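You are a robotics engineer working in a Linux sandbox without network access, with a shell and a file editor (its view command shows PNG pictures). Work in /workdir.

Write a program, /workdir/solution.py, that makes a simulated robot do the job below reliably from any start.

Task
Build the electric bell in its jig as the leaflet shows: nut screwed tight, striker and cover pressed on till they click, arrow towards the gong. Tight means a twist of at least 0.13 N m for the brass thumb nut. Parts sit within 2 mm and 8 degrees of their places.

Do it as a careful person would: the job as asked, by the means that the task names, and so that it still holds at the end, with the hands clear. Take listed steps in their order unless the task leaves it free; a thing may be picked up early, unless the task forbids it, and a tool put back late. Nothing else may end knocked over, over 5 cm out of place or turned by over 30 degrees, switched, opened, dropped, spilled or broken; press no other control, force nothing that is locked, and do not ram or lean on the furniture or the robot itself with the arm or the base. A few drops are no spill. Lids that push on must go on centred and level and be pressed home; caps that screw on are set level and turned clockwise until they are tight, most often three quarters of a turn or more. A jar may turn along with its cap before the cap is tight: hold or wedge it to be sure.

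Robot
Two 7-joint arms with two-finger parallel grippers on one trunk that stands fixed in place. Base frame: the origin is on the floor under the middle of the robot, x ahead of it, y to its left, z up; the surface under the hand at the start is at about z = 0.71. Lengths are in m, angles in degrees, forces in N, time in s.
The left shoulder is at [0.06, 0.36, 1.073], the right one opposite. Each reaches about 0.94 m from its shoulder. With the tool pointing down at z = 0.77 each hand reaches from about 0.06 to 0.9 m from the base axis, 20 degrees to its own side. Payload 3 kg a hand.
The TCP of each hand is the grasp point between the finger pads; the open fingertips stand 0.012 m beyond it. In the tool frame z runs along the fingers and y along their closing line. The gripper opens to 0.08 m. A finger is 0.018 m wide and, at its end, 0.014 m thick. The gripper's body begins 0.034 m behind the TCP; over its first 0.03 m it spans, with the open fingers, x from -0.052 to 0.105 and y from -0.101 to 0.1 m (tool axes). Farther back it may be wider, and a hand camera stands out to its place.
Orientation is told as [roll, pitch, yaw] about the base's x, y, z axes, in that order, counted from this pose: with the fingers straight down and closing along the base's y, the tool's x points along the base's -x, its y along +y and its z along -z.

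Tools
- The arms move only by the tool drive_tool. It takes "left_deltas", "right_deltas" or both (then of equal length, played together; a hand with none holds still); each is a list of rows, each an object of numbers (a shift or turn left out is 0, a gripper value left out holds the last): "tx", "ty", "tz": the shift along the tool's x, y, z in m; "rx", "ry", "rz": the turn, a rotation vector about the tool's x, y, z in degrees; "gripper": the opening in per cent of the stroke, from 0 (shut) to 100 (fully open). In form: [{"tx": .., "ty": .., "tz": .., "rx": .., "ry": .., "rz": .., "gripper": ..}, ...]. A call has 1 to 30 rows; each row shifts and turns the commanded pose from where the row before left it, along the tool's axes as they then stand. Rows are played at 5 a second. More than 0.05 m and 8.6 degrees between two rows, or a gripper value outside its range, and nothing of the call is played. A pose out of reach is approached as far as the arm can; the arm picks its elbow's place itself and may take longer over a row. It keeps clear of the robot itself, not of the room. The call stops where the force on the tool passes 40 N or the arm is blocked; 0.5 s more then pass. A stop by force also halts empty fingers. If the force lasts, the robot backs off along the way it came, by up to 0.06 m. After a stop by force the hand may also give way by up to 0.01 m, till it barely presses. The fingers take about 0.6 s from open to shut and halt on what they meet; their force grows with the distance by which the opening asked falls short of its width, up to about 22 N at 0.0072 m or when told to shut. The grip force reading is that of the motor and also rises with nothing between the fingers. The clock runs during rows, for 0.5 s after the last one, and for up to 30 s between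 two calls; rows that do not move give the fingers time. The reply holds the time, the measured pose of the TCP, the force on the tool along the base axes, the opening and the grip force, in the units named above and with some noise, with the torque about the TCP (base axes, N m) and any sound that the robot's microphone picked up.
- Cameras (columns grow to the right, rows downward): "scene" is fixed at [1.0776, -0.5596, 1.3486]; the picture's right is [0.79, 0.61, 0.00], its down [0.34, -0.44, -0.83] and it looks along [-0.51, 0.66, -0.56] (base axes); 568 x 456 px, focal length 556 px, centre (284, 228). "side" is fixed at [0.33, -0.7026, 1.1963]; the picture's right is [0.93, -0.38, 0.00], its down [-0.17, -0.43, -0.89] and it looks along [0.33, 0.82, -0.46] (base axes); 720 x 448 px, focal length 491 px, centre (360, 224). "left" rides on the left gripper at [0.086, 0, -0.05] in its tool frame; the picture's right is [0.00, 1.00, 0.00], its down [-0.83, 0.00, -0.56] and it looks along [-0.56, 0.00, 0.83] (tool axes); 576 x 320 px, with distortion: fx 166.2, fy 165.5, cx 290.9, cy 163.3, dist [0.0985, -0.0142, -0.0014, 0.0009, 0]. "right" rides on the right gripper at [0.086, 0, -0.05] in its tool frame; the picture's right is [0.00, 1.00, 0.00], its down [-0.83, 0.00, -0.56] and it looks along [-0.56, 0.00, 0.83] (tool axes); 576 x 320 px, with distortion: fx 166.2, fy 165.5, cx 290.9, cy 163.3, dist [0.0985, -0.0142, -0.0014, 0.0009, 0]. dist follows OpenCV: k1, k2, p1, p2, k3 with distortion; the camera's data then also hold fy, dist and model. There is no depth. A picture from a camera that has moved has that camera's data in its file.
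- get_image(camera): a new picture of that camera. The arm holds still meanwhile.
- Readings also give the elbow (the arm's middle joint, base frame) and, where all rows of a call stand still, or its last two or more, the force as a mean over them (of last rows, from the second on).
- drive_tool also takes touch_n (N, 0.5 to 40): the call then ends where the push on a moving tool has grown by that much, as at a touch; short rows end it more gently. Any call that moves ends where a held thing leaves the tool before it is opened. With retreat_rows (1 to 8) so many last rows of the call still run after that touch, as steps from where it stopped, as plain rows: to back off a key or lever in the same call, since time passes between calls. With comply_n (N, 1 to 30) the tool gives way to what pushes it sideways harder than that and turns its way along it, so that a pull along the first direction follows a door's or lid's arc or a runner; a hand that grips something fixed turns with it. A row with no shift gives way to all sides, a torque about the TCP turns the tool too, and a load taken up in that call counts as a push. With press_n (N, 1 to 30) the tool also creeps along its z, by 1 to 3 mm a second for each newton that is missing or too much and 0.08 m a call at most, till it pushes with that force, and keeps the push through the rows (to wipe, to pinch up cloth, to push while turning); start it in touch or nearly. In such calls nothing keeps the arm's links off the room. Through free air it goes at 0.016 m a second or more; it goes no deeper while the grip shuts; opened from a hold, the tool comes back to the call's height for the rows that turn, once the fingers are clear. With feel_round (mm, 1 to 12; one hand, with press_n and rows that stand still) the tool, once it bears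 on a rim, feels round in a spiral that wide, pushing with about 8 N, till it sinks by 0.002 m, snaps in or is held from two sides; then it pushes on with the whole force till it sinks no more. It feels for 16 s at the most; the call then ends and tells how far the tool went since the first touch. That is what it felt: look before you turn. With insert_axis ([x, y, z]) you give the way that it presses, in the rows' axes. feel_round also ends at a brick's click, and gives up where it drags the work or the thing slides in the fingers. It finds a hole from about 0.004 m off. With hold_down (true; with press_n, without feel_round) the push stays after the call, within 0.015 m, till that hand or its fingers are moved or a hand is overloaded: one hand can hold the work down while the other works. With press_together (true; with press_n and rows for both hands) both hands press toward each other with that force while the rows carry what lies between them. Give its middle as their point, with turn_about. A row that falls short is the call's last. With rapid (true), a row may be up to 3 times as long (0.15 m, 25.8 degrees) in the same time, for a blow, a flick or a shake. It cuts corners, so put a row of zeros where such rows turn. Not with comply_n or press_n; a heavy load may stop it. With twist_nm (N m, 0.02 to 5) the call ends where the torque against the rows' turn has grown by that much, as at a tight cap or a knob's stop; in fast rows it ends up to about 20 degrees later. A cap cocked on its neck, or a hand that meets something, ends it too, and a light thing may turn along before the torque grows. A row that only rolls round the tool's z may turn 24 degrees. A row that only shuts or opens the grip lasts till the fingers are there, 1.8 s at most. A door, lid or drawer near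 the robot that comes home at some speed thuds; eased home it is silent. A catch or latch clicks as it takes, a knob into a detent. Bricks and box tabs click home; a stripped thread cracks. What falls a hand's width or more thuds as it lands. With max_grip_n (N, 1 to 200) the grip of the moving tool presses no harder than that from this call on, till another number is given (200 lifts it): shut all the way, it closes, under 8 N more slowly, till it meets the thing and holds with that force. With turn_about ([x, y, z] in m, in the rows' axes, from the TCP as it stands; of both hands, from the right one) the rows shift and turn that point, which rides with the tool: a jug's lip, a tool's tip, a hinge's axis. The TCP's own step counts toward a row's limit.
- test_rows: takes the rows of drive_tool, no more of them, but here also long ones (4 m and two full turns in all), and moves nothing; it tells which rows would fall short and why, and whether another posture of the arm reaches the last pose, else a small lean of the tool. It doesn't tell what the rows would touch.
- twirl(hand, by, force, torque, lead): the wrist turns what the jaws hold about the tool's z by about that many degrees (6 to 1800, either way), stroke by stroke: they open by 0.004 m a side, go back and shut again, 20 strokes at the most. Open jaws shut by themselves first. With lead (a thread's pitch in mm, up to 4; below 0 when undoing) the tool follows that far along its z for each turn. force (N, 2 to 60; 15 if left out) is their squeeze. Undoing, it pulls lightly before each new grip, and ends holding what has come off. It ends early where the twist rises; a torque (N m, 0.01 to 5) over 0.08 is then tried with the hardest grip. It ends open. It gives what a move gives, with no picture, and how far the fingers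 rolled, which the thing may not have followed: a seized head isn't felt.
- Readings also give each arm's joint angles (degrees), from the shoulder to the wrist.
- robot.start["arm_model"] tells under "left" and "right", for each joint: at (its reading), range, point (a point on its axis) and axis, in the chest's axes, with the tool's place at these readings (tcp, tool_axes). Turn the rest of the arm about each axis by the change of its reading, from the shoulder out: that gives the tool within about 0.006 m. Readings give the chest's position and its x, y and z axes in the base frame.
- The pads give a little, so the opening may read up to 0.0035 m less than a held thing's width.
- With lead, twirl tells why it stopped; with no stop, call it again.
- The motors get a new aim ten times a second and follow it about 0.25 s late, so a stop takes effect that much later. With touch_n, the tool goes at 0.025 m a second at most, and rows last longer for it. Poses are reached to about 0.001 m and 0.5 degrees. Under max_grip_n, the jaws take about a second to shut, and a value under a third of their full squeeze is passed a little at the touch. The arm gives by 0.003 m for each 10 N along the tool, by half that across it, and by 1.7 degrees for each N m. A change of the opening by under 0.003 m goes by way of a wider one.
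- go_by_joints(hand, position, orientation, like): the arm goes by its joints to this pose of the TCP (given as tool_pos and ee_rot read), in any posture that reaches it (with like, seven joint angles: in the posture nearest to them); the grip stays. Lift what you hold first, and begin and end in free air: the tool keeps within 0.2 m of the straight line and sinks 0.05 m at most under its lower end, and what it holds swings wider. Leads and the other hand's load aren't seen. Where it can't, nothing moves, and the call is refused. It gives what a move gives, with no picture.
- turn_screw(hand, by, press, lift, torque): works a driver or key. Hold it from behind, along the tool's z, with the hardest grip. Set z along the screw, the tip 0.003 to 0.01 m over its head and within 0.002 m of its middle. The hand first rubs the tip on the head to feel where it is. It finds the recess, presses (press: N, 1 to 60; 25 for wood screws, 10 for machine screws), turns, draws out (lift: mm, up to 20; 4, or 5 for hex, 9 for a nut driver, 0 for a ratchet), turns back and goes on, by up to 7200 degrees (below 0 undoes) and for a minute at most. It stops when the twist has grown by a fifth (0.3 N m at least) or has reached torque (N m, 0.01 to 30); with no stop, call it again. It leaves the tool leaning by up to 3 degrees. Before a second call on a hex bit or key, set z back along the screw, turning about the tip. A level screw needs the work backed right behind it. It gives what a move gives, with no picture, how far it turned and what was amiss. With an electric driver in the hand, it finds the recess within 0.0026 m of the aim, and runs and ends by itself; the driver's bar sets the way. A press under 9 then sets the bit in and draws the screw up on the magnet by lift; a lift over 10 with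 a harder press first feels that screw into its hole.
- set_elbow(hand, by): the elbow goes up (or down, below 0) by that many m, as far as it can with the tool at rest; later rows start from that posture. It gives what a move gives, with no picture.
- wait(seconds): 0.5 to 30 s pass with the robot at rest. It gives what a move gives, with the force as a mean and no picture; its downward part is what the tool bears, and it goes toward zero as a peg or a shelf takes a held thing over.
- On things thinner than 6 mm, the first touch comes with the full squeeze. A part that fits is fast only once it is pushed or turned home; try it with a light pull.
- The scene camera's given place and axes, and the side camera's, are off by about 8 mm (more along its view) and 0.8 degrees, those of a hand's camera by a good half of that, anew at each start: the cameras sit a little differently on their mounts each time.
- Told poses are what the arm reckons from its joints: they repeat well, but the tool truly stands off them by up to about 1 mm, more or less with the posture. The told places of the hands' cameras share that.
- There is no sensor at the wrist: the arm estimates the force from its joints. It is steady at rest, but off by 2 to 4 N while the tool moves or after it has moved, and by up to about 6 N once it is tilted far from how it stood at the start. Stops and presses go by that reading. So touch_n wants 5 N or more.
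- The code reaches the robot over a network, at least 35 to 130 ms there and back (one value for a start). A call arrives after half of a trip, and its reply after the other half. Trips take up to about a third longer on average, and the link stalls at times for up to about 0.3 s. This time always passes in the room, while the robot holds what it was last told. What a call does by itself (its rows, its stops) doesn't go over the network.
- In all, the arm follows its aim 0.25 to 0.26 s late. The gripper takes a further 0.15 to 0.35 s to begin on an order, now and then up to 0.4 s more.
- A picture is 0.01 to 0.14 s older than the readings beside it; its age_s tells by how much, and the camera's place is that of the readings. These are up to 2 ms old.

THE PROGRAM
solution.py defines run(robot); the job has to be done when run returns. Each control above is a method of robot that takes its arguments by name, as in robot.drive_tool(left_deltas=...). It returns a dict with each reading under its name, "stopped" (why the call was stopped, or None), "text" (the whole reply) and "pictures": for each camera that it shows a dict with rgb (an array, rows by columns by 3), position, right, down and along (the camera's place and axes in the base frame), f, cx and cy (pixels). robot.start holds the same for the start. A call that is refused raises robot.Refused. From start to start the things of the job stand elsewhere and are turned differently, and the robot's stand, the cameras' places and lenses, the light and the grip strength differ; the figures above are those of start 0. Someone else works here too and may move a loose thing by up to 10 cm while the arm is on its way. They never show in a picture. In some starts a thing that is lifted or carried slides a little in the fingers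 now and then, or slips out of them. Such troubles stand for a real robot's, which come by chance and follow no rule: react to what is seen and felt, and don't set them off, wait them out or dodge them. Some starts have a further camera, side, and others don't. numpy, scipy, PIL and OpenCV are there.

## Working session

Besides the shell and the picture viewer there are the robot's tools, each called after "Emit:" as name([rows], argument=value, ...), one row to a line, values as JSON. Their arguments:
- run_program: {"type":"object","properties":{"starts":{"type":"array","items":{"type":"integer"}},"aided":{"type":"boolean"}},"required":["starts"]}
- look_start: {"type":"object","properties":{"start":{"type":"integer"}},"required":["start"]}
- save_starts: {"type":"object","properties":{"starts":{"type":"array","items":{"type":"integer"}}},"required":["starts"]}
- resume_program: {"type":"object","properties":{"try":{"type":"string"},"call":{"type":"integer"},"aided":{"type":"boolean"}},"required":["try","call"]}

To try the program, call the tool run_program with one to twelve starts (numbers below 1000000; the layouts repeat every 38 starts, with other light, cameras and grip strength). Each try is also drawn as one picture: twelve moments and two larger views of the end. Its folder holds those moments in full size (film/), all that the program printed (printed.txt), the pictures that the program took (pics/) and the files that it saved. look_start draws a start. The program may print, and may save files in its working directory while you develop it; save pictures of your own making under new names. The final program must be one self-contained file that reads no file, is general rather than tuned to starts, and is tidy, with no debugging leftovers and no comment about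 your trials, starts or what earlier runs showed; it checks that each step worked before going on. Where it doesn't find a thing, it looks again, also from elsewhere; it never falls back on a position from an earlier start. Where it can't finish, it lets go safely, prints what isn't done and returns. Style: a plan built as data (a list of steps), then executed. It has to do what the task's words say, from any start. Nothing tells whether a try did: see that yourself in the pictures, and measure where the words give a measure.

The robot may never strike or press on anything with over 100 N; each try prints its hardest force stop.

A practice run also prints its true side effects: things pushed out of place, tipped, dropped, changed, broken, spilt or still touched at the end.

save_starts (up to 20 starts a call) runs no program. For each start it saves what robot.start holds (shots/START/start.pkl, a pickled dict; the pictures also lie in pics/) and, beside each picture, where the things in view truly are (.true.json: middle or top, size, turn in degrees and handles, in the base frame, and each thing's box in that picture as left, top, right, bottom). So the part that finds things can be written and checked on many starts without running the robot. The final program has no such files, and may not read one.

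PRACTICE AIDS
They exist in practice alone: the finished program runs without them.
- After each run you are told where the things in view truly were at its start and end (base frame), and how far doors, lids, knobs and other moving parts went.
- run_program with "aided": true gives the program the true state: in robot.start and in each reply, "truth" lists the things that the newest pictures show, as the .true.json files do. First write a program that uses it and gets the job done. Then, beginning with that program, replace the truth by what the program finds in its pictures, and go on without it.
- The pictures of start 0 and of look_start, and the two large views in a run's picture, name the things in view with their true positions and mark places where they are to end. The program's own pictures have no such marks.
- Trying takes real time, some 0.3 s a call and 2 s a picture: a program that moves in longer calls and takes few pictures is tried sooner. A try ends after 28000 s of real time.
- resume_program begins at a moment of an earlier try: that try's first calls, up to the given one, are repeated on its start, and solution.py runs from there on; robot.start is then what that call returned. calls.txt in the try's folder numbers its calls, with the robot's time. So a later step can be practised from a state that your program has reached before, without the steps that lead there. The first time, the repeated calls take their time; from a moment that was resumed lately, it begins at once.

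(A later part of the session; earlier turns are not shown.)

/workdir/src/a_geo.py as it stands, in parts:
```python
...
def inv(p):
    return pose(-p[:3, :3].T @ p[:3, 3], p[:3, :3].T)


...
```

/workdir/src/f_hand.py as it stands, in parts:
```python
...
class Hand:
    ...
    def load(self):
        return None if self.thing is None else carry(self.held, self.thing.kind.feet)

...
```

```bash
cd /workdir; python3 - <<'E'
import pickle,glob,collections,numpy as np
C=collections.defaultdict(list)
for f in sorted(glob.glob('/workdir/runs/0[12]*_start*/v*.pkl')):
    try: d=pickle.load(open(f,'rb'))
    except Exception: continue
    if 'jig' not in d: continue
    for t in d.get('truth') or []:
        if 'strip end' in t['name']:
            p=np.linalg.inv(d['jig'])@np.r_[1000*np.array(t['pivot']),1]
            C[int(round(p[0]/7))*7].append((t['now'],f[14:]))
for k in sorted(C):
    v=[a for a,_ in C[k]]; print(k,len(v),min(v),max(v),[f for a,f in C[k] if a>5][:4])
E
```

```text
-196 102 -0.0 -0.0 []
-182 5 23.2 23.2 ['010_start19/v023.pkl', '010_start9/v023.pkl', '015_start6/v012.pkl', '015_start6/v013.pkl']
-154 154 -0.0 -0.0 []
-147 1 -0.0 -0.0 []
-140 4 -0.0 29.8 ['010_start11/v017.pkl', '015_start6/v012.pkl', '015_start6/v013.pkl']
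-126 23 -0.0 -0.0 []
-119 5 -0.0 -0.0 []
-112 1 -0.0 -0.0 []
-91 5 61.6 61.6 ['010_start11/v017.pkl', '018_start9/v028.pkl', '019_start35/v046.pkl', '026_start29/v030.pkl']
-77 106 -0.0 -0.0 []
-70 2 -0.0 -0.0 []
-49 5 71.7 71.7 ['010_start11/v017.pkl', '017_start25/v072.pkl', '017_start9/v051.pkl', '018_start9/v028.pkl']
-35 77 -0.0 -0.0 []
-28 1 -0.0 -0.0 []
-7 121 -0.0 -0.0 []
0 43 -0.0 -0.0 []
21 3 61.5 61.5 ['010_start11/v017.pkl', '017_start9/v051.pkl', '020_start40/v033.pkl']
35 131 -0.0 -0.0 []
42 18 -0.0 -0.0 []
49 1 49.0 49.0 ['020_start40/v033.pkl']
70 2 0.0 0.0 []
84 126 -0.0 -0.0 []
91 3 -0.0 -0.0 []
98 3 45.1 45.1 ['017_start9/v027.pkl', '017_start9/v030.pkl', '020_start40/v033.pkl']
168 24 16.0 16.0 ['010_start7/v007.pkl', '015_start4/v005.pkl', '015_start4/v006.pkl', '015_start4/v013.pkl']
196 14 0.0 0.0 []
```

```bash
cd /workdir; cmp solution.py dev/final_4.py && echo same; df -h /workdir | tail -1
```

```text
same
/dev/vda        252G  7.2G   74G   9% /
```

Emit:
run_program(starts=[793,794,795,796,10007,54323,200003,777778,900010], aided=false)

```text
start 793: the program ran to its end; ended at 835 s after 365 calls; force stops 0; side effects: none; picture: runs/028_start793/film.png
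truly, at the start (base frame, m): iron yoke middle [0.723, 0.143, 0.724], turned 64.0 degrees; bell coil middle [0.534, 0.322, 0.734], turned -50.0 degrees; bell coil middle [0.544, 0.248, 0.734], turned 83.0 degrees; white gong spacer middle [0.515, -0.084, 0.734], turned 121.0 degrees; chrome gong middle [0.685, -0.199, 0.726], turned -94.0 degrees; brass thumb nut middle [0.643, -0.096, 0.732], turned 36.0 degrees; bell striker middle [0.693, 0.298, 0.725], turned 14.0 degrees; red bell cover middle [0.707, -0.035, 0.742], turned -3.0 degrees; bell leaflet middle [0.575, 0.568, 0.843], turned -90.0 degrees; wound coil middle [0.948, -0.126, 0.937], turned -90.0 degrees; wound coil middle [0.948, -0.226, 0.937], turned -90.0 degrees; started masking tape roll middle [0.776, -0.066, 0.714], turned -90.0 degrees; black bell base middle [0.585, 0.073, 0.747], turned -90.0 degrees; wound coil middle [0.948, -0.026, 0.937], turned -90.0 degrees; bell board middle [0.585, 0.073, 0.724], turned -90.0 degrees; wound coil middle [0.948, 0.074, 0.937], turned -90.0 degrees
truly, at the end (base frame, m): iron yoke middle [0.586, 0.102, 0.747], turned 90.0 degrees; bell coil middle [0.571, 0.102, 0.75], turned -90.0 degrees; bell coil middle [0.601, 0.102, 0.75], turned -89.0 degrees; white gong spacer middle [0.585, 0.037, 0.742], turned -176.0 degrees; chrome gong middle [0.585, 0.037, 0.744], turned 74.0 degrees; brass thumb nut middle [0.585, 0.037, 0.759], turned -66.0 degrees; bell striker middle [0.585, 0.095, 0.764], turned -90.0 degrees; red bell cover middle [0.585, 0.112, 0.757], turned -90.0 degrees; taped coil middle [0.23, 0.86, 0.757], turned -43.0 degrees; taped coil middle [0.185, 0.855, 0.757], turned 57.0 degrees; taped coil middle [0.14, 0.86, 0.757], turned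 18.0 degrees; taped coil middle [0.09, 0.85, 0.757], turned -80.0 degrees; bell leaflet middle [0.575, 0.568, 0.843], turned -90.0 degrees
truly, parts that move: tape strip length turns from 0 (shut) to 110 (open) degrees: -0.1 at the start, -0.1 to -0.1 on the way, -0.1 at the end; tape strip end turns from 0 (shut) to 110 (open) degrees: 16 at the start, 16 to 29.8 on the way, 29.8 at the end; tape strip length turns from 0 (shut) to 110 (open) degrees: -0.1 at the start, -0.1 to -0.1 on the way, -0.1 at the end; tape strip length turns from 0 (shut) to 110 (open) degrees: -0.1 at the start, -0.1 to -0.1 on the way, -0.1 at the end; tape strip length turns from 0 (shut) to 110 (open) degrees: -0.1 at the start, -0.1 to -0.1 on the way, -0.1 at the end; tape strip length turns from 0 (shut) to 110 (open) degrees: -0.1 at the start, -0.1 to -0.1 on the way, -0.1 at the end; tape strip length turns from 0 (shut) to 110 (open) degrees: -0.1 at the start, -0.1 to -0.1 on the way, -0.1 at the end; tape strip length turns from 0 (shut) to 110 (open) degrees: -0.1 at the start, -0.1 to -0.1 on the way, -0.1 at the end
The bell is built.

start 794: the program ran to its end; ended at 899 s after 406 calls; force stops 0; side effects: none; picture: runs/028_start794/film.png
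truly, at the start (base frame, m): iron yoke middle [0.526, 0.015, 0.739], turned -65.0 degrees; bell coil middle [0.309, 0.129, 0.722], turned 113.0 degrees; bell coil middle [0.377, 0.221, 0.734], turned 21.0 degrees; white gong spacer middle [0.552, -0.032, 0.719], turned -55.0 degrees; chrome gong middle [0.529, -0.289, 0.727], turned -173.0 degrees; brass thumb nut middle [0.462, -0.335, 0.717], turned -109.0 degrees; bell striker middle [0.495, 0.153, 0.731], turned 170.0 degrees; red bell cover middle [0.564, -0.109, 0.745], turned 83.0 degrees; tape strip middle [0.708, -0.203, 0.8], turned -85.0 degrees; tape strip middle [0.707, -0.225, 0.8], turned -85.0 degrees; tape strip middle [0.71, -0.129, 0.8], turned -87.0 degrees; tape strip middle [0.709, -0.113, 0.8], turned -87.0 degrees; wound coil middle [0.798, -0.226, 0.937], turned -90.0 degrees; tape strip length middle [0.72, -0.202, 0.8], turned to -0.1 degrees (shut 0.0, open 110.0); wound coil middle [0.798, -0.126, 0.937], turned -90.0 degrees; tape strip length middle [0.72, -0.224, 0.8], turned to -0.1 degrees (shut 0.0, open 110.0)
truly, at the end (base frame, m): iron yoke middle [0.435, 0.002, 0.747], turned -90.0 degrees; bell coil middle [0.45, 0.002, 0.75], turned 90.0 degrees; bell coil middle [0.42, 0.002, 0.75], turned -89.0 degrees; white gong spacer middle [0.435, -0.063, 0.742], turned 12.0 degrees; chrome gong middle [0.435, -0.063, 0.744], turned -26.0 degrees; brass thumb nut middle [0.435, -0.063, 0.759], turned 27.0 degrees; bell striker middle [0.435, -0.005, 0.764], turned -90.0 degrees; red bell cover middle [0.436, 0.012, 0.757], turned -90.0 degrees; bell leaflet middle [0.437, 0.466, 0.843], turned -91.0 degrees; taped coil middle [0.08, 0.76, 0.757], turned -43.0 degrees; taped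 coil middle [0.035, 0.755, 0.757], turned 57.0 degrees; taped coil middle [0.055, 0.795, 0.757], turned -36.0 degrees
truly, parts that move: tape strip length turns from 0 (shut) to 110 (open) degrees: -0.1 at the start, -0.1 to -0.1 on the way, -0.1 at the end; tape strip length turns from 0 (shut) to 110 (open) degrees: -0.1 at the start, -0.1 to -0.1 on the way, -0.1 at the end; tape strip length turns from 0 (shut) to 110 (open) degrees: -0.1 at the start, -0.1 to -0.1 on the way, -0.1 at the end; tape strip length turns from 0 (shut) to 110 (open) degrees: -0.1 at the start, -0.1 to -0.1 on the way, -0.1 at the end; tape strip length turns from 0 (shut) to 110 (open) degrees: -0.1 at the start, -0.1 to -0.1 on the way, -0.1 at the end; tape strip length turns from 0 (shut) to 110 (open) degrees: -0.1 at the start, -0.1 to -0.1 on the way, -0.1 at the end; tape strip length turns from 0 (shut) to 110 (open) degrees: 0.1 at the start, 0.1 to 0.1 on the way, 0.1 at the end; tape strip length turns from 0 (shut) to 110 (open) degrees: -0.1 at the start, -0.1 to -0.1 on the way, -0.1 at the end
spacer: the spacer is not where it was
The bell is built.

start 795: the program ran to its end; ended at 721 s after 339 calls; force stops 0; side effects: none; picture: runs/028_start795/film.png
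truly, at the start (base frame, m): iron yoke middle [0.672, 0.045, 0.724], turned -174.0 degrees; bell coil middle [0.438, 0.13, 0.734], turned -95.0 degrees; bell coil middle [0.437, 0.037, 0.734], turned -81.0 degrees; white gong spacer middle [0.613, -0.13, 0.734], turned -56.0 degrees; chrome gong middle [0.659, -0.257, 0.726], turned 169.0 degrees; brass thumb nut middle [0.49, -0.349, 0.717], turned 112.0 degrees; bell striker middle [0.673, 0.168, 0.723], turned 1.0 degrees; red bell cover middle [0.457, -0.214, 0.748], turned 94.0 degrees; bell leaflet middle [0.525, 0.468, 0.843], turned -90.0 degrees; brown scrap box middle [0.803, 0.356, 0.78], turned -86.0 degrees; wound coil middle [0.898, 0.174, 0.937], turned -90.0 degrees; turret clamp lever middle [0.922, 0.27, 0.914], turned to -0.0 degrees (shut 0.0, open 55.0); broken bobbin middle [0.75, 0.32, 0.723], turned -90.0 degrees; emergency stop knob middle [0.91, 0.454, 0.946], slid to 0.0 (shut 0.0, open 0.007); wound coil middle [0.898, -0.226, 0.937], turned -90.0 degrees; yellow reset button middle [0.93, 0.413, 0.935], slid to -0.0 (shut 0.0, open 0.004)
truly, at the end (base frame, m): iron yoke middle [0.535, 0.002, 0.747], turned 90.0 degrees; bell coil middle [0.52, 0.002, 0.75], turned -89.0 degrees; bell coil middle [0.55, 0.002, 0.75], turned -89.0 degrees; white gong spacer middle [0.535, -0.062, 0.742], turned 6.0 degrees; chrome gong middle [0.535, -0.062, 0.744], turned -106.0 degrees; brass thumb nut middle [0.535, -0.063, 0.759], turned 117.0 degrees; bell striker middle [0.535, -0.005, 0.764], turned -91.0 degrees; red bell cover middle [0.535, 0.012, 0.757], turned -90.0 degrees; taped coil middle [0.135, 0.755, 0.757], turned 57.0 degrees; taped coil middle [0.09, 0.76, 0.757], turned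 18.0 degrees; taped coil middle [0.04, 0.75, 0.757], turned -80.0 degrees; bell leaflet middle [0.525, 0.468, 0.843], turned -90.0 degrees
truly, parts that move: turret clamp lever turns from 0 (shut) to 55 (open) degrees: -0 at the start, -0 to -0 on the way, -0 at the end; emergency stop knob slides from 0 (shut) to 7 (open) mm: 0 at the start, 0 to 0 on the way, 0 at the end; yellow reset button slides from 0 (shut) to 4 (open) mm: -0 at the start, -0 to -0 on the way, -0 at the end; tape strip end turns from 0 (shut) to 110 (open) degrees: -0 at the start, -0 to -0 on the way, -0 at the end; tape strip end turns from 0 (shut) to 110 (open) degrees: -0 at the start, -0 to -0 on the way, -0 at the end; tape strip end turns from 0 (shut) to 110 (open) degrees: -0 at the start, -0 to -0 on the way, -0 at the end; tape strip end turns from 0 (shut) to 110 (open) degrees: -0 at the start, -0 to -0 on the way, -0 at the end; tape strip length turns from 0 (shut) to 110 (open) degrees: -0.1 at the start, -0.1 to -0.1 on the way, -0.1 at the end
The bell is built.

start 796: the program ran to its end; ended at 1149 s after 511 calls; force stops 0; side effects: none; picture: runs/028_start796/film.png
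truly, at the start (base frame, m): iron yoke middle [0.351, -0.281, 0.739], turned -137.0 degrees; bell coil middle [0.313, -0.027, 0.723], turned -113.0 degrees; bell coil middle [0.439, 0.003, 0.734], turned -170.0 degrees; white gong spacer middle [0.433, -0.337, 0.734], turned 149.0 degrees; chrome gong middle [0.387, -0.401, 0.726], turned -180.0 degrees; brass thumb nut middle [0.531, -0.096, 0.732], turned 29.0 degrees; bell striker middle [0.455, 0.08, 0.738], turned 27.0 degrees; red bell cover middle [0.556, -0.409, 0.741], turned -118.0 degrees; wound coil middle [0.798, -0.426, 0.937], turned -90.0 degrees; tape strip middle [0.707, -0.325, 0.8], turned -85.0 degrees; tape strip length middle [0.72, -0.324, 0.8], turned to -0.1 degrees (shut 0.0, open 110.0); tape strip middle [0.708, -0.303, 0.8], turned -85.0 degrees; tape strip length middle [0.731, -0.323, 0.8], turned to 0.1 degrees (shut 0.0, open 110.0); tape strip length middle [0.72, -0.302, 0.8], turned to -0.1 degrees (shut 0.0, open 110.0); wound coil middle [0.798, -0.326, 0.937], turned -90.0 degrees; tape strip length middle [0.743, -0.322, 0.8], turned to 0.0 degrees (shut 0.0, open 110.0)
truly, at the end (base frame, m): iron yoke middle [0.435, -0.098, 0.747], turned 90.0 degrees; bell coil middle [0.451, -0.098, 0.75], turned 90.0 degrees; bell coil middle [0.421, -0.098, 0.75], turned -90.0 degrees; white gong spacer middle [0.435, -0.163, 0.742], turned -69.0 degrees; chrome gong middle [0.435, -0.163, 0.744], turned 177.0 degrees; brass thumb nut middle [0.435, -0.163, 0.759], turned -82.0 degrees; bell striker middle [0.435, -0.105, 0.764], turned -90.0 degrees; red bell cover middle [0.435, -0.088, 0.757], turned -90.0 degrees; taped coil middle [0.08, 0.66, 0.757], turned -43.0 degrees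; taped coil middle [0.055, 0.695, 0.757], turned -36.0 degrees; taped coil middle [0.035, 0.655, 0.757], turned 57.0 degrees; bell leaflet middle [0.42, 0.353, 0.843], turned -92.0 degrees; black rag middle [0.338, 0.879, 0.753], its own corners [[0.207, 0.981, 0.746], [0.247, 0.783, 0.751], [0.472, 0.742, 0.746], [0.434, 0.974, 0.746]], 71% lying open
truly, parts that move: tape strip length turns from 0 (shut) to 110 (open) degrees: -0.1 at the start, -0.1 to -0.1 on the way, -0.1 at the end; tape strip length turns from 0 (shut) to 110 (open) degrees: 0.1 at the start, 0.1 to 0.1 on the way, 0.1 at the end; tape strip length turns from 0 (shut) to 110 (open) degrees: -0.1 at the start, -0.1 to -0.1 on the way, -0.1 at the end; tape strip length turns from 0 (shut) to 110 (open) degrees: 0 at the start, 0 to 0 on the way, 0 at the end; tape strip length turns from 0 (shut) to 110 (open) degrees: -0.1 at the start, -0.1 to -0.1 on the way, -0.1 at the end; tape strip length turns from 0 (shut) to 110 (open) degrees: -0.1 at the start, -0.1 to -0.1 on the way, -0.1 at the end; turret clamp lever turns from 0 (shut) to 55 (open) degrees: -0 at the start, -0 to -0 on the way, -0 at the end; tape strip end turns from 0 (shut) to 110 (open) degrees: -0 at the start, -0 to -0 on the way, -0 at the end
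coil: the coil is not where it was
spacer: stopped in row 28 (right hand): the held thing left the tool; the commanded pose is now the measured one
spacer: the spacer is not in its seat
spacer: the spacer has left the fingers
striker: stopped in row 1 (right hand): the held thing left the tool; the commanded pose is now the measured one
The bell is built.

start 10007: the program ran to its end; ended at 880 s after 397 calls; force stops 0; side effects: none; picture: runs/028_start10007/film.png
truly, at the start (base frame, m): iron yoke middle [0.622, -0.114, 0.724], turned -53.0 degrees; bell coil middle [0.365, 0.135, 0.719], turned -47.0 degrees; bell coil middle [0.37, -0.158, 0.726], turned 41.0 degrees; white gong spacer middle [0.435, -0.233, 0.734], turned -14.0 degrees; chrome gong middle [0.524, -0.156, 0.733], turned 122.0 degrees; brass thumb nut middle [0.399, -0.295, 0.717], turned -16.0 degrees; bell striker middle [0.519, 0.191, 0.735], turned -99.0 degrees; red bell cover middle [0.556, -0.292, 0.745], turned -180.0 degrees; tape strip middle [0.757, -0.225, 0.8], turned -85.0 degrees; wound coil middle [0.848, -0.326, 0.937], turned -90.0 degrees; tape strip length middle [0.77, -0.224, 0.8], turned to -0.1 degrees (shut 0.0, open 110.0); tape strip middle [0.758, -0.203, 0.8], turned -85.0 degrees; wound coil middle [0.848, -0.226, 0.937], turned -90.0 degrees; tape strip length middle [0.77, -0.202, 0.8], turned to -0.1 degrees (shut 0.0, open 110.0); tape strip length middle [0.782, -0.223, 0.8], turned to 0.1 degrees (shut 0.0, open 110.0); tape strip length middle [0.782, -0.201, 0.8], turned to 0.1 degrees (shut 0.0, open 110.0)
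truly, at the end (base frame, m): iron yoke middle [0.485, 0.002, 0.747], turned -90.0 degrees; bell coil middle [0.47, 0.002, 0.75], turned -90.0 degrees; bell coil middle [0.499, 0.002, 0.75], turned -90.0 degrees; white gong spacer middle [0.485, -0.063, 0.742], turned 26.0 degrees; chrome gong middle [0.485, -0.063, 0.744], turned 117.0 degrees; brass thumb nut middle [0.485, -0.063, 0.759], turned 57.0 degrees; bell striker middle [0.485, -0.005, 0.764], turned -90.0 degrees; red bell cover middle [0.485, 0.012, 0.757], turned -90.0 degrees; bell leaflet middle [0.482, 0.465, 0.843], turned -89.0 degrees; taped coil middle [0.04, 0.76, 0.757], turned 18.0 degrees; taped coil middle [-0.01, 0.75, 0.757], turned -80.0 degrees
truly, parts that move: tape strip length turns from 0 (shut) to 110 (open) degrees: -0.1 at the start, -0.1 to -0.1 on the way, -0.1 at the end; tape strip length turns from 0 (shut) to 110 (open) degrees: -0.1 at the start, -0.1 to -0.1 on the way, -0.1 at the end; tape strip length turns from 0 (shut) to 110 (open) degrees: 0.1 at the start, 0.1 to 0.1 on the way, 0.1 at the end; tape strip length turns from 0 (shut) to 110 (open) degrees: 0.1 at the start, 0.1 to 0.1 on the way, 0.1 at the end; tape strip length turns from 0 (shut) to 110 (open) degrees: -0.1 at the start, -0.1 to -0.1 on the way, -0.1 at the end; tape strip length turns from 0 (shut) to 110 (open) degrees: 0 at the start, 0 to 0 on the way, 0 at the end; turret handle turns from 0 (shut) to 180 (open) degrees: 0 at the start, 0 to 0 on the way, 0 at the end; turret clamp lever turns from 0 (shut) to 55 (open) degrees: -0 at the start, -0 to -0 on the way, -0 at the end
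The bell is built.

start 54323: the program ran to its end; ended at 711 s after 334 calls; force stops 0; side effects: none; picture: runs/028_start54323/film.png
truly, at the start (base frame, m): iron yoke middle [0.45, 0.155, 0.739], turned 179.0 degrees; bell coil middle [0.658, 0.146, 0.719], turned 136.0 degrees; bell coil middle [0.582, 0.138, 0.734], turned -87.0 degrees; white gong spacer middle [0.59, -0.209, 0.734], turned 19.0 degrees; chrome gong middle [0.651, -0.044, 0.728], turned -39.0 degrees; brass thumb nut middle [0.621, 0.062, 0.732], turned 157.0 degrees; bell striker middle [0.459, -0.023, 0.731], turned -88.0 degrees; red bell cover middle [0.486, -0.319, 0.733], turned 87.0 degrees; wound coil middle [0.898, -0.226, 0.937], turned -90.0 degrees; wound coil middle [0.898, -0.326, 0.937], turned -90.0 degrees; bell leaflet middle [0.531, 0.454, 0.843], turned -90.0 degrees; wound coil middle [0.898, -0.126, 0.937], turned -90.0 degrees; brown scrap box middle [0.803, 0.356, 0.78], turned -86.0 degrees; broken bobbin middle [0.75, 0.32, 0.723], turned -90.0 degrees; turret clamp lever middle [0.922, 0.27, 0.914], turned to -0.0 degrees (shut 0.0, open 55.0); wound coil middle [0.898, 0.174, 0.937], turned -90.0 degrees
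truly, at the end (base frame, m): iron yoke middle [0.535, 0.003, 0.747], turned 90.0 degrees; bell coil middle [0.521, 0.002, 0.75], turned 90.0 degrees; bell coil middle [0.55, 0.003, 0.75], turned -89.0 degrees; white gong spacer middle [0.535, -0.063, 0.742], turned -32.0 degrees; chrome gong middle [0.535, -0.063, 0.744], turned -105.0 degrees; brass thumb nut middle [0.536, -0.063, 0.759], turned 127.0 degrees; bell striker middle [0.536, -0.005, 0.764], turned -90.0 degrees; red bell cover middle [0.536, 0.012, 0.757], turned -90.0 degrees; taped coil middle [0.18, 0.76, 0.757], turned -43.0 degrees; taped coil middle [0.135, 0.755, 0.757], turned 57.0 degrees; taped coil middle [0.155, 0.795, 0.757], turned -36.0 degrees; bell leaflet middle [0.531, 0.454, 0.843], turned -90.0 degrees
truly, parts that move: turret clamp lever turns from 0 (shut) to 55 (open) degrees: -0 at the start, -0 to -0 on the way, -0 at the end; tape strip end turns from 0 (shut) to 110 (open) degrees: -0 at the start, -0 to -0 on the way, -0 at the end; tape strip length turns from 0 (shut) to 110 (open) degrees: 0.1 at the start, 0.1 to 0.1 on the way, 0.1 at the end; tape strip length turns from 0 (shut) to 110 (open) degrees: -0.1 at the start, -0.1 to -0.1 on the way, -0.1 at the end; tape strip length turns from 0 (shut) to 110 (open) degrees: 0.1 at the start, 0.1 to 0.1 on the way, 0.1 at the end; tape strip length turns from 0 (shut) to 110 (open) degrees: -0.1 at the start, -0.1 to 0.1 on the way, -0.1 at the end; tape strip length turns from 0 (shut) to 110 (open) degrees: -0.1 at the start, -0.1 to -0.1 on the way, -0.1 at the end; tape strip end turns from 0 (shut) to 110 (open) degrees: -0 at the start, -0 to -0 on the way, -0 at the end
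The bell is built.

start 200003: the program ran to its end; ended at 930 s after 407 calls; force stops 0; side effects: none; picture: runs/028_start200003/film.png
truly, at the start (base frame, m): iron yoke middle [0.671, -0.06, 0.739], turned 162.0 degrees; bell coil middle [0.722, 0.193, 0.722], turned 78.0 degrees; bell coil middle [0.677, -0.001, 0.734], turned -143.0 degrees; white gong spacer middle [0.571, 0.131, 0.734], turned 17.0 degrees; chrome gong middle [0.62, -0.273, 0.718], turned 13.0 degrees; brass thumb nut middle [0.714, 0.057, 0.717], turned 151.0 degrees; bell striker middle [0.555, 0.245, 0.731], turned -169.0 degrees; red bell cover middle [0.51, -0.234, 0.744], turned 106.0 degrees; black bell base middle [0.585, 0.023, 0.747], turned -90.0 degrees; bell board middle [0.585, 0.023, 0.724], turned -90.0 degrees; tape strip middle [0.859, 0.009, 0.8], turned -86.0 degrees; wound coil middle [0.948, 0.124, 0.937], turned -90.0 degrees; wound coil middle [0.948, 0.224, 0.937], turned -90.0 degrees; tape strip middle [0.859, -0.006, 0.8], turned -86.0 degrees; bell leaflet middle [0.571, 0.503, 0.843], turned -88.0 degrees; tape strip middle [0.857, -0.02, 0.8], turned -86.0 degrees
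truly, at the end (base frame, m): iron yoke middle [0.585, 0.052, 0.747], turned -90.0 degrees; bell coil middle [0.6, 0.052, 0.75], turned 90.0 degrees; bell coil middle [0.57, 0.052, 0.75], turned -90.0 degrees; white gong spacer middle [0.585, -0.012, 0.742], turned 19.0 degrees; chrome gong middle [0.585, -0.012, 0.744], turned -33.0 degrees; brass thumb nut middle [0.586, -0.013, 0.759], turned -45.0 degrees; bell striker middle [0.586, 0.045, 0.764], turned -90.0 degrees; red bell cover middle [0.586, 0.062, 0.757], turned -90.0 degrees; taped coil middle [0.185, 0.805, 0.757], turned 57.0 degrees; taped coil middle [0.14, 0.81, 0.757], turned 18.0 degrees; taped coil middle [0.09, 0.8, 0.757], turned -80.0 degrees; taped coil middle [0.105, 0.845, 0.757], turned -56.0 degrees
truly, parts that move: tape strip length turns from 0 (shut) to 110 (open) degrees: -0.1 at the start, -0.1 to -0.1 on the way, -0.1 at the end; tape strip length turns from 0 (shut) to 110 (open) degrees: -0.1 at the start, -0.1 to -0.1 on the way, -0.1 at the end; tape strip length turns from 0 (shut) to 110 (open) degrees: -0.1 at the start, -0.1 to -0.1 on the way, -0.1 at the end; tape strip length turns from 0 (shut) to 110 (open) degrees: 0.1 at the start, 0.1 to 0.1 on the way, 0.1 at the end; tape strip length turns from 0 (shut) to 110 (open) degrees: -0.1 at the start, -0.1 to -0.1 on the way, -0.1 at the end; tape strip length turns from 0 (shut) to 110 (open) degrees: -0.1 at the start, -0.1 to 0.1 on the way, -0.1 at the end; tape strip length turns from 0 (shut) to 110 (open) degrees: -0.1 at the start, -0.1 to -0.1 on the way, -0.1 at the end; tape strip length turns from 0 (shut) to 110 (open) degrees: -0.1 at the start, -0.1 to -0.1 on the way, -0.1 at the end
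striker: no clear way for the left hand
The bell is built.

start 777778: the program ran to its end; ended at 721 s after 344 calls; force stops 0; side effects: none; picture: runs/028_start777778/film.png
truly, at the start (base frame, m): iron yoke middle [0.568, 0.271, 0.739], turned 93.0 degrees; bell coil middle [0.619, 0.054, 0.734], turned 6.0 degrees; bell coil middle [0.449, 0.132, 0.734], turned -115.0 degrees; white gong spacer middle [0.423, -0.089, 0.719], turned -153.0 degrees; chrome gong middle [0.533, -0.222, 0.733], turned -74.0 degrees; brass thumb nut middle [0.517, -0.289, 0.717], turned 55.0 degrees; bell striker middle [0.531, 0.155, 0.731], turned 151.0 degrees; red bell cover middle [0.672, -0.027, 0.741], turned -98.0 degrees; tape strip middle [0.807, -0.175, 0.8], turned -85.0 degrees; tape strip middle [0.808, -0.153, 0.8], turned -85.0 degrees; bell leaflet middle [0.523, 0.507, 0.843], turned -91.0 degrees; wound coil middle [0.898, -0.176, 0.937], turned -90.0 degrees; wound coil middle [0.898, -0.276, 0.937], turned -90.0 degrees; tape strip length middle [0.844, -0.15, 0.8], turned to -0.0 degrees (shut 0.0, open 110.0); started masking tape roll middle [0.726, -0.116, 0.714], turned -90.0 degrees; wound coil middle [0.898, -0.076, 0.937], turned -90.0 degrees
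truly, at the end (base frame, m): iron yoke middle [0.535, 0.052, 0.747], turned 91.0 degrees; bell coil middle [0.55, 0.052, 0.75], turned 91.0 degrees; bell coil middle [0.52, 0.052, 0.75], turned -89.0 degrees; white gong spacer middle [0.536, -0.013, 0.742], turned -66.0 degrees; chrome gong middle [0.536, -0.013, 0.744], turned -25.0 degrees; brass thumb nut middle [0.535, -0.013, 0.759], turned 26.0 degrees; bell striker middle [0.535, 0.045, 0.764], turned -90.0 degrees; red bell cover middle [0.535, 0.062, 0.757], turned -90.0 degrees; taped coil middle [0.18, 0.81, 0.757], turned -43.0 degrees; taped coil middle [0.135, 0.805, 0.757], turned 57.0 degrees; taped coil middle [0.155, 0.845, 0.757], turned -36.0 degrees; bell leaflet middle [0.523, 0.507, 0.843], turned -91.0 degrees; taped coil middle [0.09, 0.81, 0.757], turned 18.0 degrees; taped coil middle [0.11, 0.85, 0.757], turned -73.0 degrees; taped coil middle [0.04, 0.8, 0.757], turned -80.0 degrees
truly, parts that move: tape strip length turns from 0 (shut) to 110 (open) degrees: -0 at the start, -0.1 to -0 on the way, -0.1 at the end; tape strip length turns from 0 (shut) to 110 (open) degrees: -0 at the start, -0 to -0 on the way, -0 at the end; tape strip length turns from 0 (shut) to 110 (open) degrees: -0.2 at the start, -0.2 to -0.2 on the way, -0.2 at the end; tape strip end turns from 0 (shut) to 110 (open) degrees: -0 at the start, -0 to -0 on the way, -0 at the end; turret clamp lever turns from 0 (shut) to 55 (open) degrees: -0 at the start, -0 to -0 on the way, -0 at the end; tape strip length turns from 0 (shut) to 110 (open) degrees: -0.1 at the start, -0.1 to -0.1 on the way, -0.1 at the end; tape strip length turns from 0 (shut) to 110 (open) degrees: -0.1 at the start, -0.1 to -0.1 on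 the way, -0.1 at the end; tape strip length turns from 0 (shut) to 110 (open) degrees: -0.1 at the start, -0.1 to -0.1 on the way, -0.1 at the end
coil: the coil is not where it was
The bell is built.

start 900010: the program ran to its end; ended at 815 s after 381 calls; force stops 0; side effects: none; picture: runs/028_start900010/film.png
truly, at the start (base frame, m): iron yoke middle [0.469, 0.181, 0.739], turned 100.0 degrees; bell coil middle [0.389, 0.174, 0.734], turned -155.0 degrees; bell coil middle [0.48, 0.296, 0.734], turned -174.0 degrees; white gong spacer middle [0.45, -0.205, 0.719], turned -164.0 degrees; chrome gong middle [0.559, -0.067, 0.733], turned -42.0 degrees; brass thumb nut middle [0.388, -0.084, 0.732], turned 79.0 degrees; bell striker middle [0.583, 0.263, 0.728], turned 102.0 degrees; red bell cover middle [0.607, 0.096, 0.743], turned -173.0 degrees; wound coil middle [0.848, -0.026, 0.937], turned -90.0 degrees; wound coil middle [0.848, -0.126, 0.937], turned -90.0 degrees; wound coil middle [0.848, 0.074, 0.937], turned -90.0 degrees; tape strip middle [0.76, -0.029, 0.8], turned -87.0 degrees; tape strip middle [0.759, -0.013, 0.8], turned -87.0 degrees; tape strip middle [0.76, 0.0, 0.8], turned -86.0 degrees; tape strip middle [0.757, 0.015, 0.8], turned -86.0 degrees; tape strip length middle [0.772, -0.028, 0.8], turned to -0.1 degrees (shut 0.0, open 110.0)
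truly, at the end (base frame, m): iron yoke middle [0.485, 0.102, 0.747], turned 90.0 degrees; bell coil middle [0.47, 0.102, 0.75], turned -90.0 degrees; bell coil middle [0.5, 0.101, 0.75], turned 90.0 degrees; white gong spacer middle [0.486, 0.037, 0.742], turned -175.0 degrees; chrome gong middle [0.485, 0.037, 0.744], turned -35.0 degrees; brass thumb nut middle [0.485, 0.037, 0.759], turned 121.0 degrees; bell striker middle [0.485, 0.095, 0.764], turned -90.0 degrees; red bell cover middle [0.485, 0.112, 0.757], turned -90.0 degrees; bell leaflet middle [0.467, 0.551, 0.843], turned -89.0 degrees; taped coil middle [0.13, 0.86, 0.757], turned -43.0 degrees; taped coil middle [0.085, 0.855, 0.757], turned 57.0 degrees
truly, parts that move: tape strip length turns from 0 (shut) to 110 (open) degrees: -0.1 at the start, -0.1 to -0.1 on the way, -0.1 at the end; tape strip length turns from 0 (shut) to 110 (open) degrees: -0.1 at the start, -0.1 to -0.1 on the way, -0.1 at the end; tape strip length turns from 0 (shut) to 110 (open) degrees: -0.1 at the start, -0.1 to -0.1 on the way, -0.1 at the end; tape strip length turns from 0 (shut) to 110 (open) degrees: -0.1 at the start, -0.1 to -0.1 on the way, -0.1 at the end; tape strip length turns from 0 (shut) to 110 (open) degrees: -0.1 at the start, -0.1 to -0.1 on the way, -0.1 at the end; tape strip length turns from 0 (shut) to 110 (open) degrees: -0.1 at the start, -0.1 to -0.1 on the way, -0.1 at the end; tape strip length turns from 0 (shut) to 110 (open) degrees: -0.1 at the start, -0.1 to -0.1 on the way, -0.1 at the end; tape strip length turns from 0 (shut) to 110 (open) degrees: -0.1 at the start, -0.1 to -0.1 on the way, -0.1 at the end
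The bell is built.
```

```bash
cd /workdir; cmp solution.py dev/final_4.py && echo "solution.py = final_4"; for d in runs/027_* runs/028_*; do cmp -s $d/solution.py solution.py || echo "differs $d"; done; ls runs/028_start796; grep -n -i 'twirl' runs/028_start796/calls.txt | cut -c1-400; tail -12 runs/028_start796/calls.txt | cut -c1-260
```

```text
solution.py = final_4
calls.txt
film
film.png
pics
printed.txt
solution.py
394:394 892.3 s twirl
396:396 906.8 s twirl
500 1129.2 s drive_tool
501 1131.0 s drive_tool
502 1131.7 s drive_tool
503 1133.5 s drive_tool
504 1135.1 s drive_tool
505 1136.2 s wait
506 1136.2 s get_image
507 1140.7 s drive_tool
508 1141.8 s wait
509 1141.8 s get_image
510 1146.5 s drive_tool
511 1149.3 s go_by_joints
```

View /workdir/runs/028_start796/film.png

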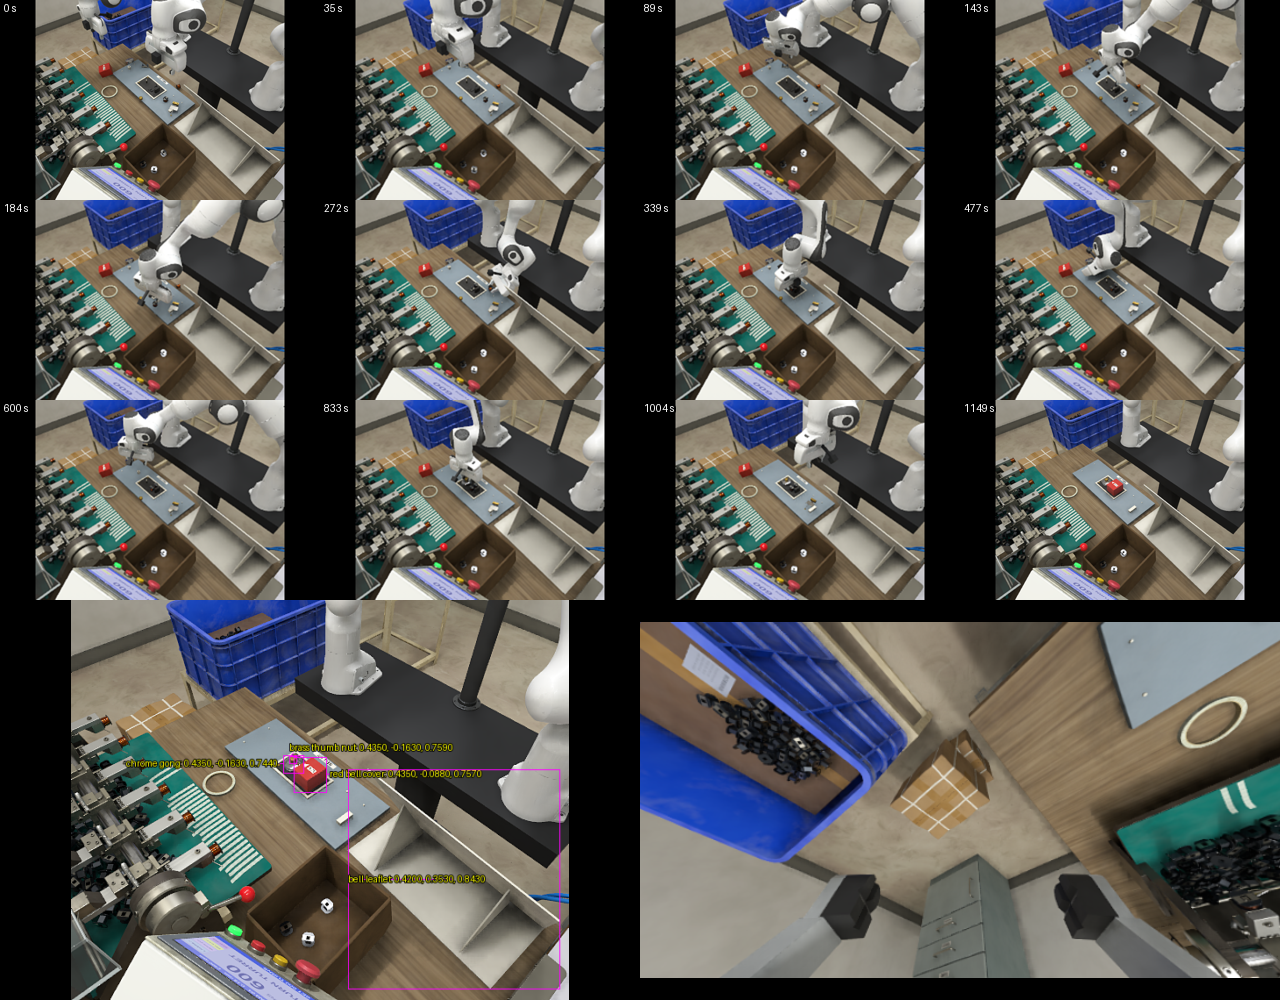

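```bash
cd /workdir; for d in runs/027_* runs/028_*; do echo "$d twirls $(grep -c twirl $d/calls.txt) | $(tail -1 $d/printed.txt)"; done; echo; echo "logged runs: clicks after pressing (force, clicks):"; for d in runs/020_* runs/025_* runs/026_*; do awk '/^ADVANCE/{p=$2} /pressed/{if(p=="striker"||p=="cover") print p,$2,"clicks",$NF}' $d/log.txt; done | sort | uniq -c; grep -h -m1 -i 'torque asked' runs/026_start33/log.txt | cut -c1-420
```

```text
runs/027_start762 twirls 2 | The bell is built.
runs/027_start765 twirls 2 | The bell is built.
runs/027_start768 twirls 2 | The bell is built.
runs/027_start773 twirls 2 | The bell is built.
runs/027_start779 twirls 2 | The bell is built.
runs/027_start781 twirls 2 | The bell is built.
runs/027_start784 twirls 2 | The bell is built.
runs/027_start789 twirls 2 | The bell is built.
runs/027_start792 twirls 2 | The bell is built.
runs/028_start10007 twirls 2 | The bell is built.
runs/028_start200003 twirls 2 | The bell is built.
runs/028_start54323 twirls 2 | The bell is built.
runs/028_start777778 twirls 2 | The bell is built.
runs/028_start793 twirls 2 | The bell is built.
runs/028_start794 twirls 2 | The bell is built.
runs/028_start795 twirls 2 | The bell is built.
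runs/028_start796 twirls 2 | The bell is built.
runs/028_start900010 twirls 2 | The bell is built.

logged runs: clicks after pressing (force, clicks):
     22 cover 20 clicks 1
      1 striker 20 clicks 0
     22 striker 20 clicks 1
      1 striker 30 clicks 0
   #270 t622 r twirl n0 g- {'by': 240, 'force': 60, 'torque': 0.18, 'lead': 1} -> [35.31  0.29 43.45] F[-0. -1.  0.] w29.6 gf0 j[22 46 16] fingers rolled: 184.0 | strokes: 4 | stopped: the twist at the wrist rose to the torque asked for
```

```bash
cd /workdir; sed -n 1,30p solution.py; grep -n -i -E 'open\(|pickle|import os|truth|print\(|start [0-9]|trial|debug' solution.py | cut -c1-170; python3 dev/tidy.py; awk '{ if (length($0)>m) m=length($0) } END {print "longest line",m}' solution.py
```

```text
"""Builds the electric bell in its jig: yoke, two coils, spacer, gong, thumb nut, striker and cover.

The hand cameras find the jig and the parts by matching models of them to the pictures. PLAN, near the end, lists the
steps; Fitter carries them out one by one, with whichever hand suits, and looks at each seat before it goes on.
"""
from collections import namedtuple
from functools import lru_cache
from itertools import product
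from operator import itemgetter

import cv2
import numpy as np
from scipy.spatial import ConvexHull
from scipy.spatial.transform import Rotation

EX, EY, EZ = np.eye(3)


# ---------------------------------------------------------------- poses (4 x 4 matrices, mm and degrees)

def pose(at=(0, 0, 0), turn=(0, 0, 0)):
    """A pose from a place and either a rotation vector or a rotation matrix."""
    turn = np.asarray(turn, float)
    out = np.eye(4)
    out[:3, :3] = turn if turn.ndim == 2 else cv2.Rodrigues(np.radians(turn))[0]
    out[:3, 3] = at
    return out


def spin(degrees):
1800:                    print('%s: %s' % (step.part, trouble))
2097:                print(trouble)
2110:            print(trouble)
2115:    print('Not done: ' + ', '.join(step.part for step in fitter.todo) if fitter.todo else 'The bell is built.')
longest line 138
```

```bash
cd /workdir; f=$(grep -l 'pressed 30.*clicks 0' runs/020_*/log.txt runs/025_*/log.txt runs/026_*/log.txt); echo $f; grep -v '^  view\|^left_\|^right_\|^time\|^chest' $f | grep -v '^   #' | grep -v ' find ' | grep -B14 -A26 'pressed 30.*clicks 0' | sed -E 's/ +/ /g' | cut -c1-170
```

```text
runs/025_start13/log.txt
DROP striker [124. 0. 61.]
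SETBACK dropped on purpose
ADVANCE striker t817 (array([160.3, -0.1, 11. ]), 8)
ADVANCE striker t826 found (array([160.2, 0.4, 7. ]), 8)
 move ('build_in', 'striker', 'left')
ADVANCE striker t851 found (array([159.4, 0.5, 6.9]), 8)
 move ('build_in', 'striker', 'left')
 grip cost 0.3 pinch 0 turn 0 lean 0 aside 0 gap 14 width 31.8 z [ 0.15 -0.01 -0.99]
 last look [-0.03 0.08 0.04] [-0.04 0.42 0.24]
DROP striker [-56. 1. 85.]
SETBACK dropped on purpose
ADVANCE striker t874 seated (array([-21.9, 0.4, 5.7]), 0)
 seat fit [0.6] [0.24 1.45 7.2 ] [0.81 4.38 0.25] raw [0.04 1.6 7.22]
 pressed 20 [0.2 0.95 1.07] clicks 0
 pressed 30 [1.5 1.85 1.07] clicks 0
ADVANCE striker t899 found seated (array([-22. , 1.6, 43.1]), 4)
 seat fit [0.58] [-0.26 -0.7 1.8 ] [-0.5 0.34 0.22] raw [-0.44 -0.5 2.15]
 pressed 20 [ 0.15 0.78 -0.4 ] clicks 1
ADVANCE striker t923 found seated (array([-22.5, -0.6, 40.1]), 1)
 seat fit [0.61] [0.39 0.06 0.75] [-0.59 0.78 0.23] raw [0.28 0.19 0.92]
ADVANCE cover t933 found (array([265. , 70.6, 20.7]), 21)
 move ('build_in', 'cover', 'right')
ADVANCE cover t954 found (array([265.6, 70.3, 21.6]), 22)
 move ('build_in', 'cover', 'right')
 grip cost 0.0 pinch 0 turn 180 lean 0 aside 0 gap 10 width 69.0 z [-0.38 -0. -0.92]
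 last look [ 0.05 0. -0.25] [-0.05 -0.42 0.14]
 in hand [2.32 2.32 2.14 1.79 1.71]
 TRUE slip [-0.3 0.1 0.9] fit [ 0.1 -0. 0.1] tilt 1 mine 0 0
 seat seen off by [0.01 0.27 0.71] lean 0.18810843191847113
 inserted, left [ 0.5 -0.68 0.97]
 pressed 20 [-0.2 0.79 0.25] clicks 1
ADVANCE cover t1002 found seated (array([-39.3, 0.3, 32.2]), 0)
 seat fit [2.16 0.7 2.15] [-0.08 -0.04 0.46] [ 0.1 -0.44 -0.25] raw [0.61 0.03 1.17]
```

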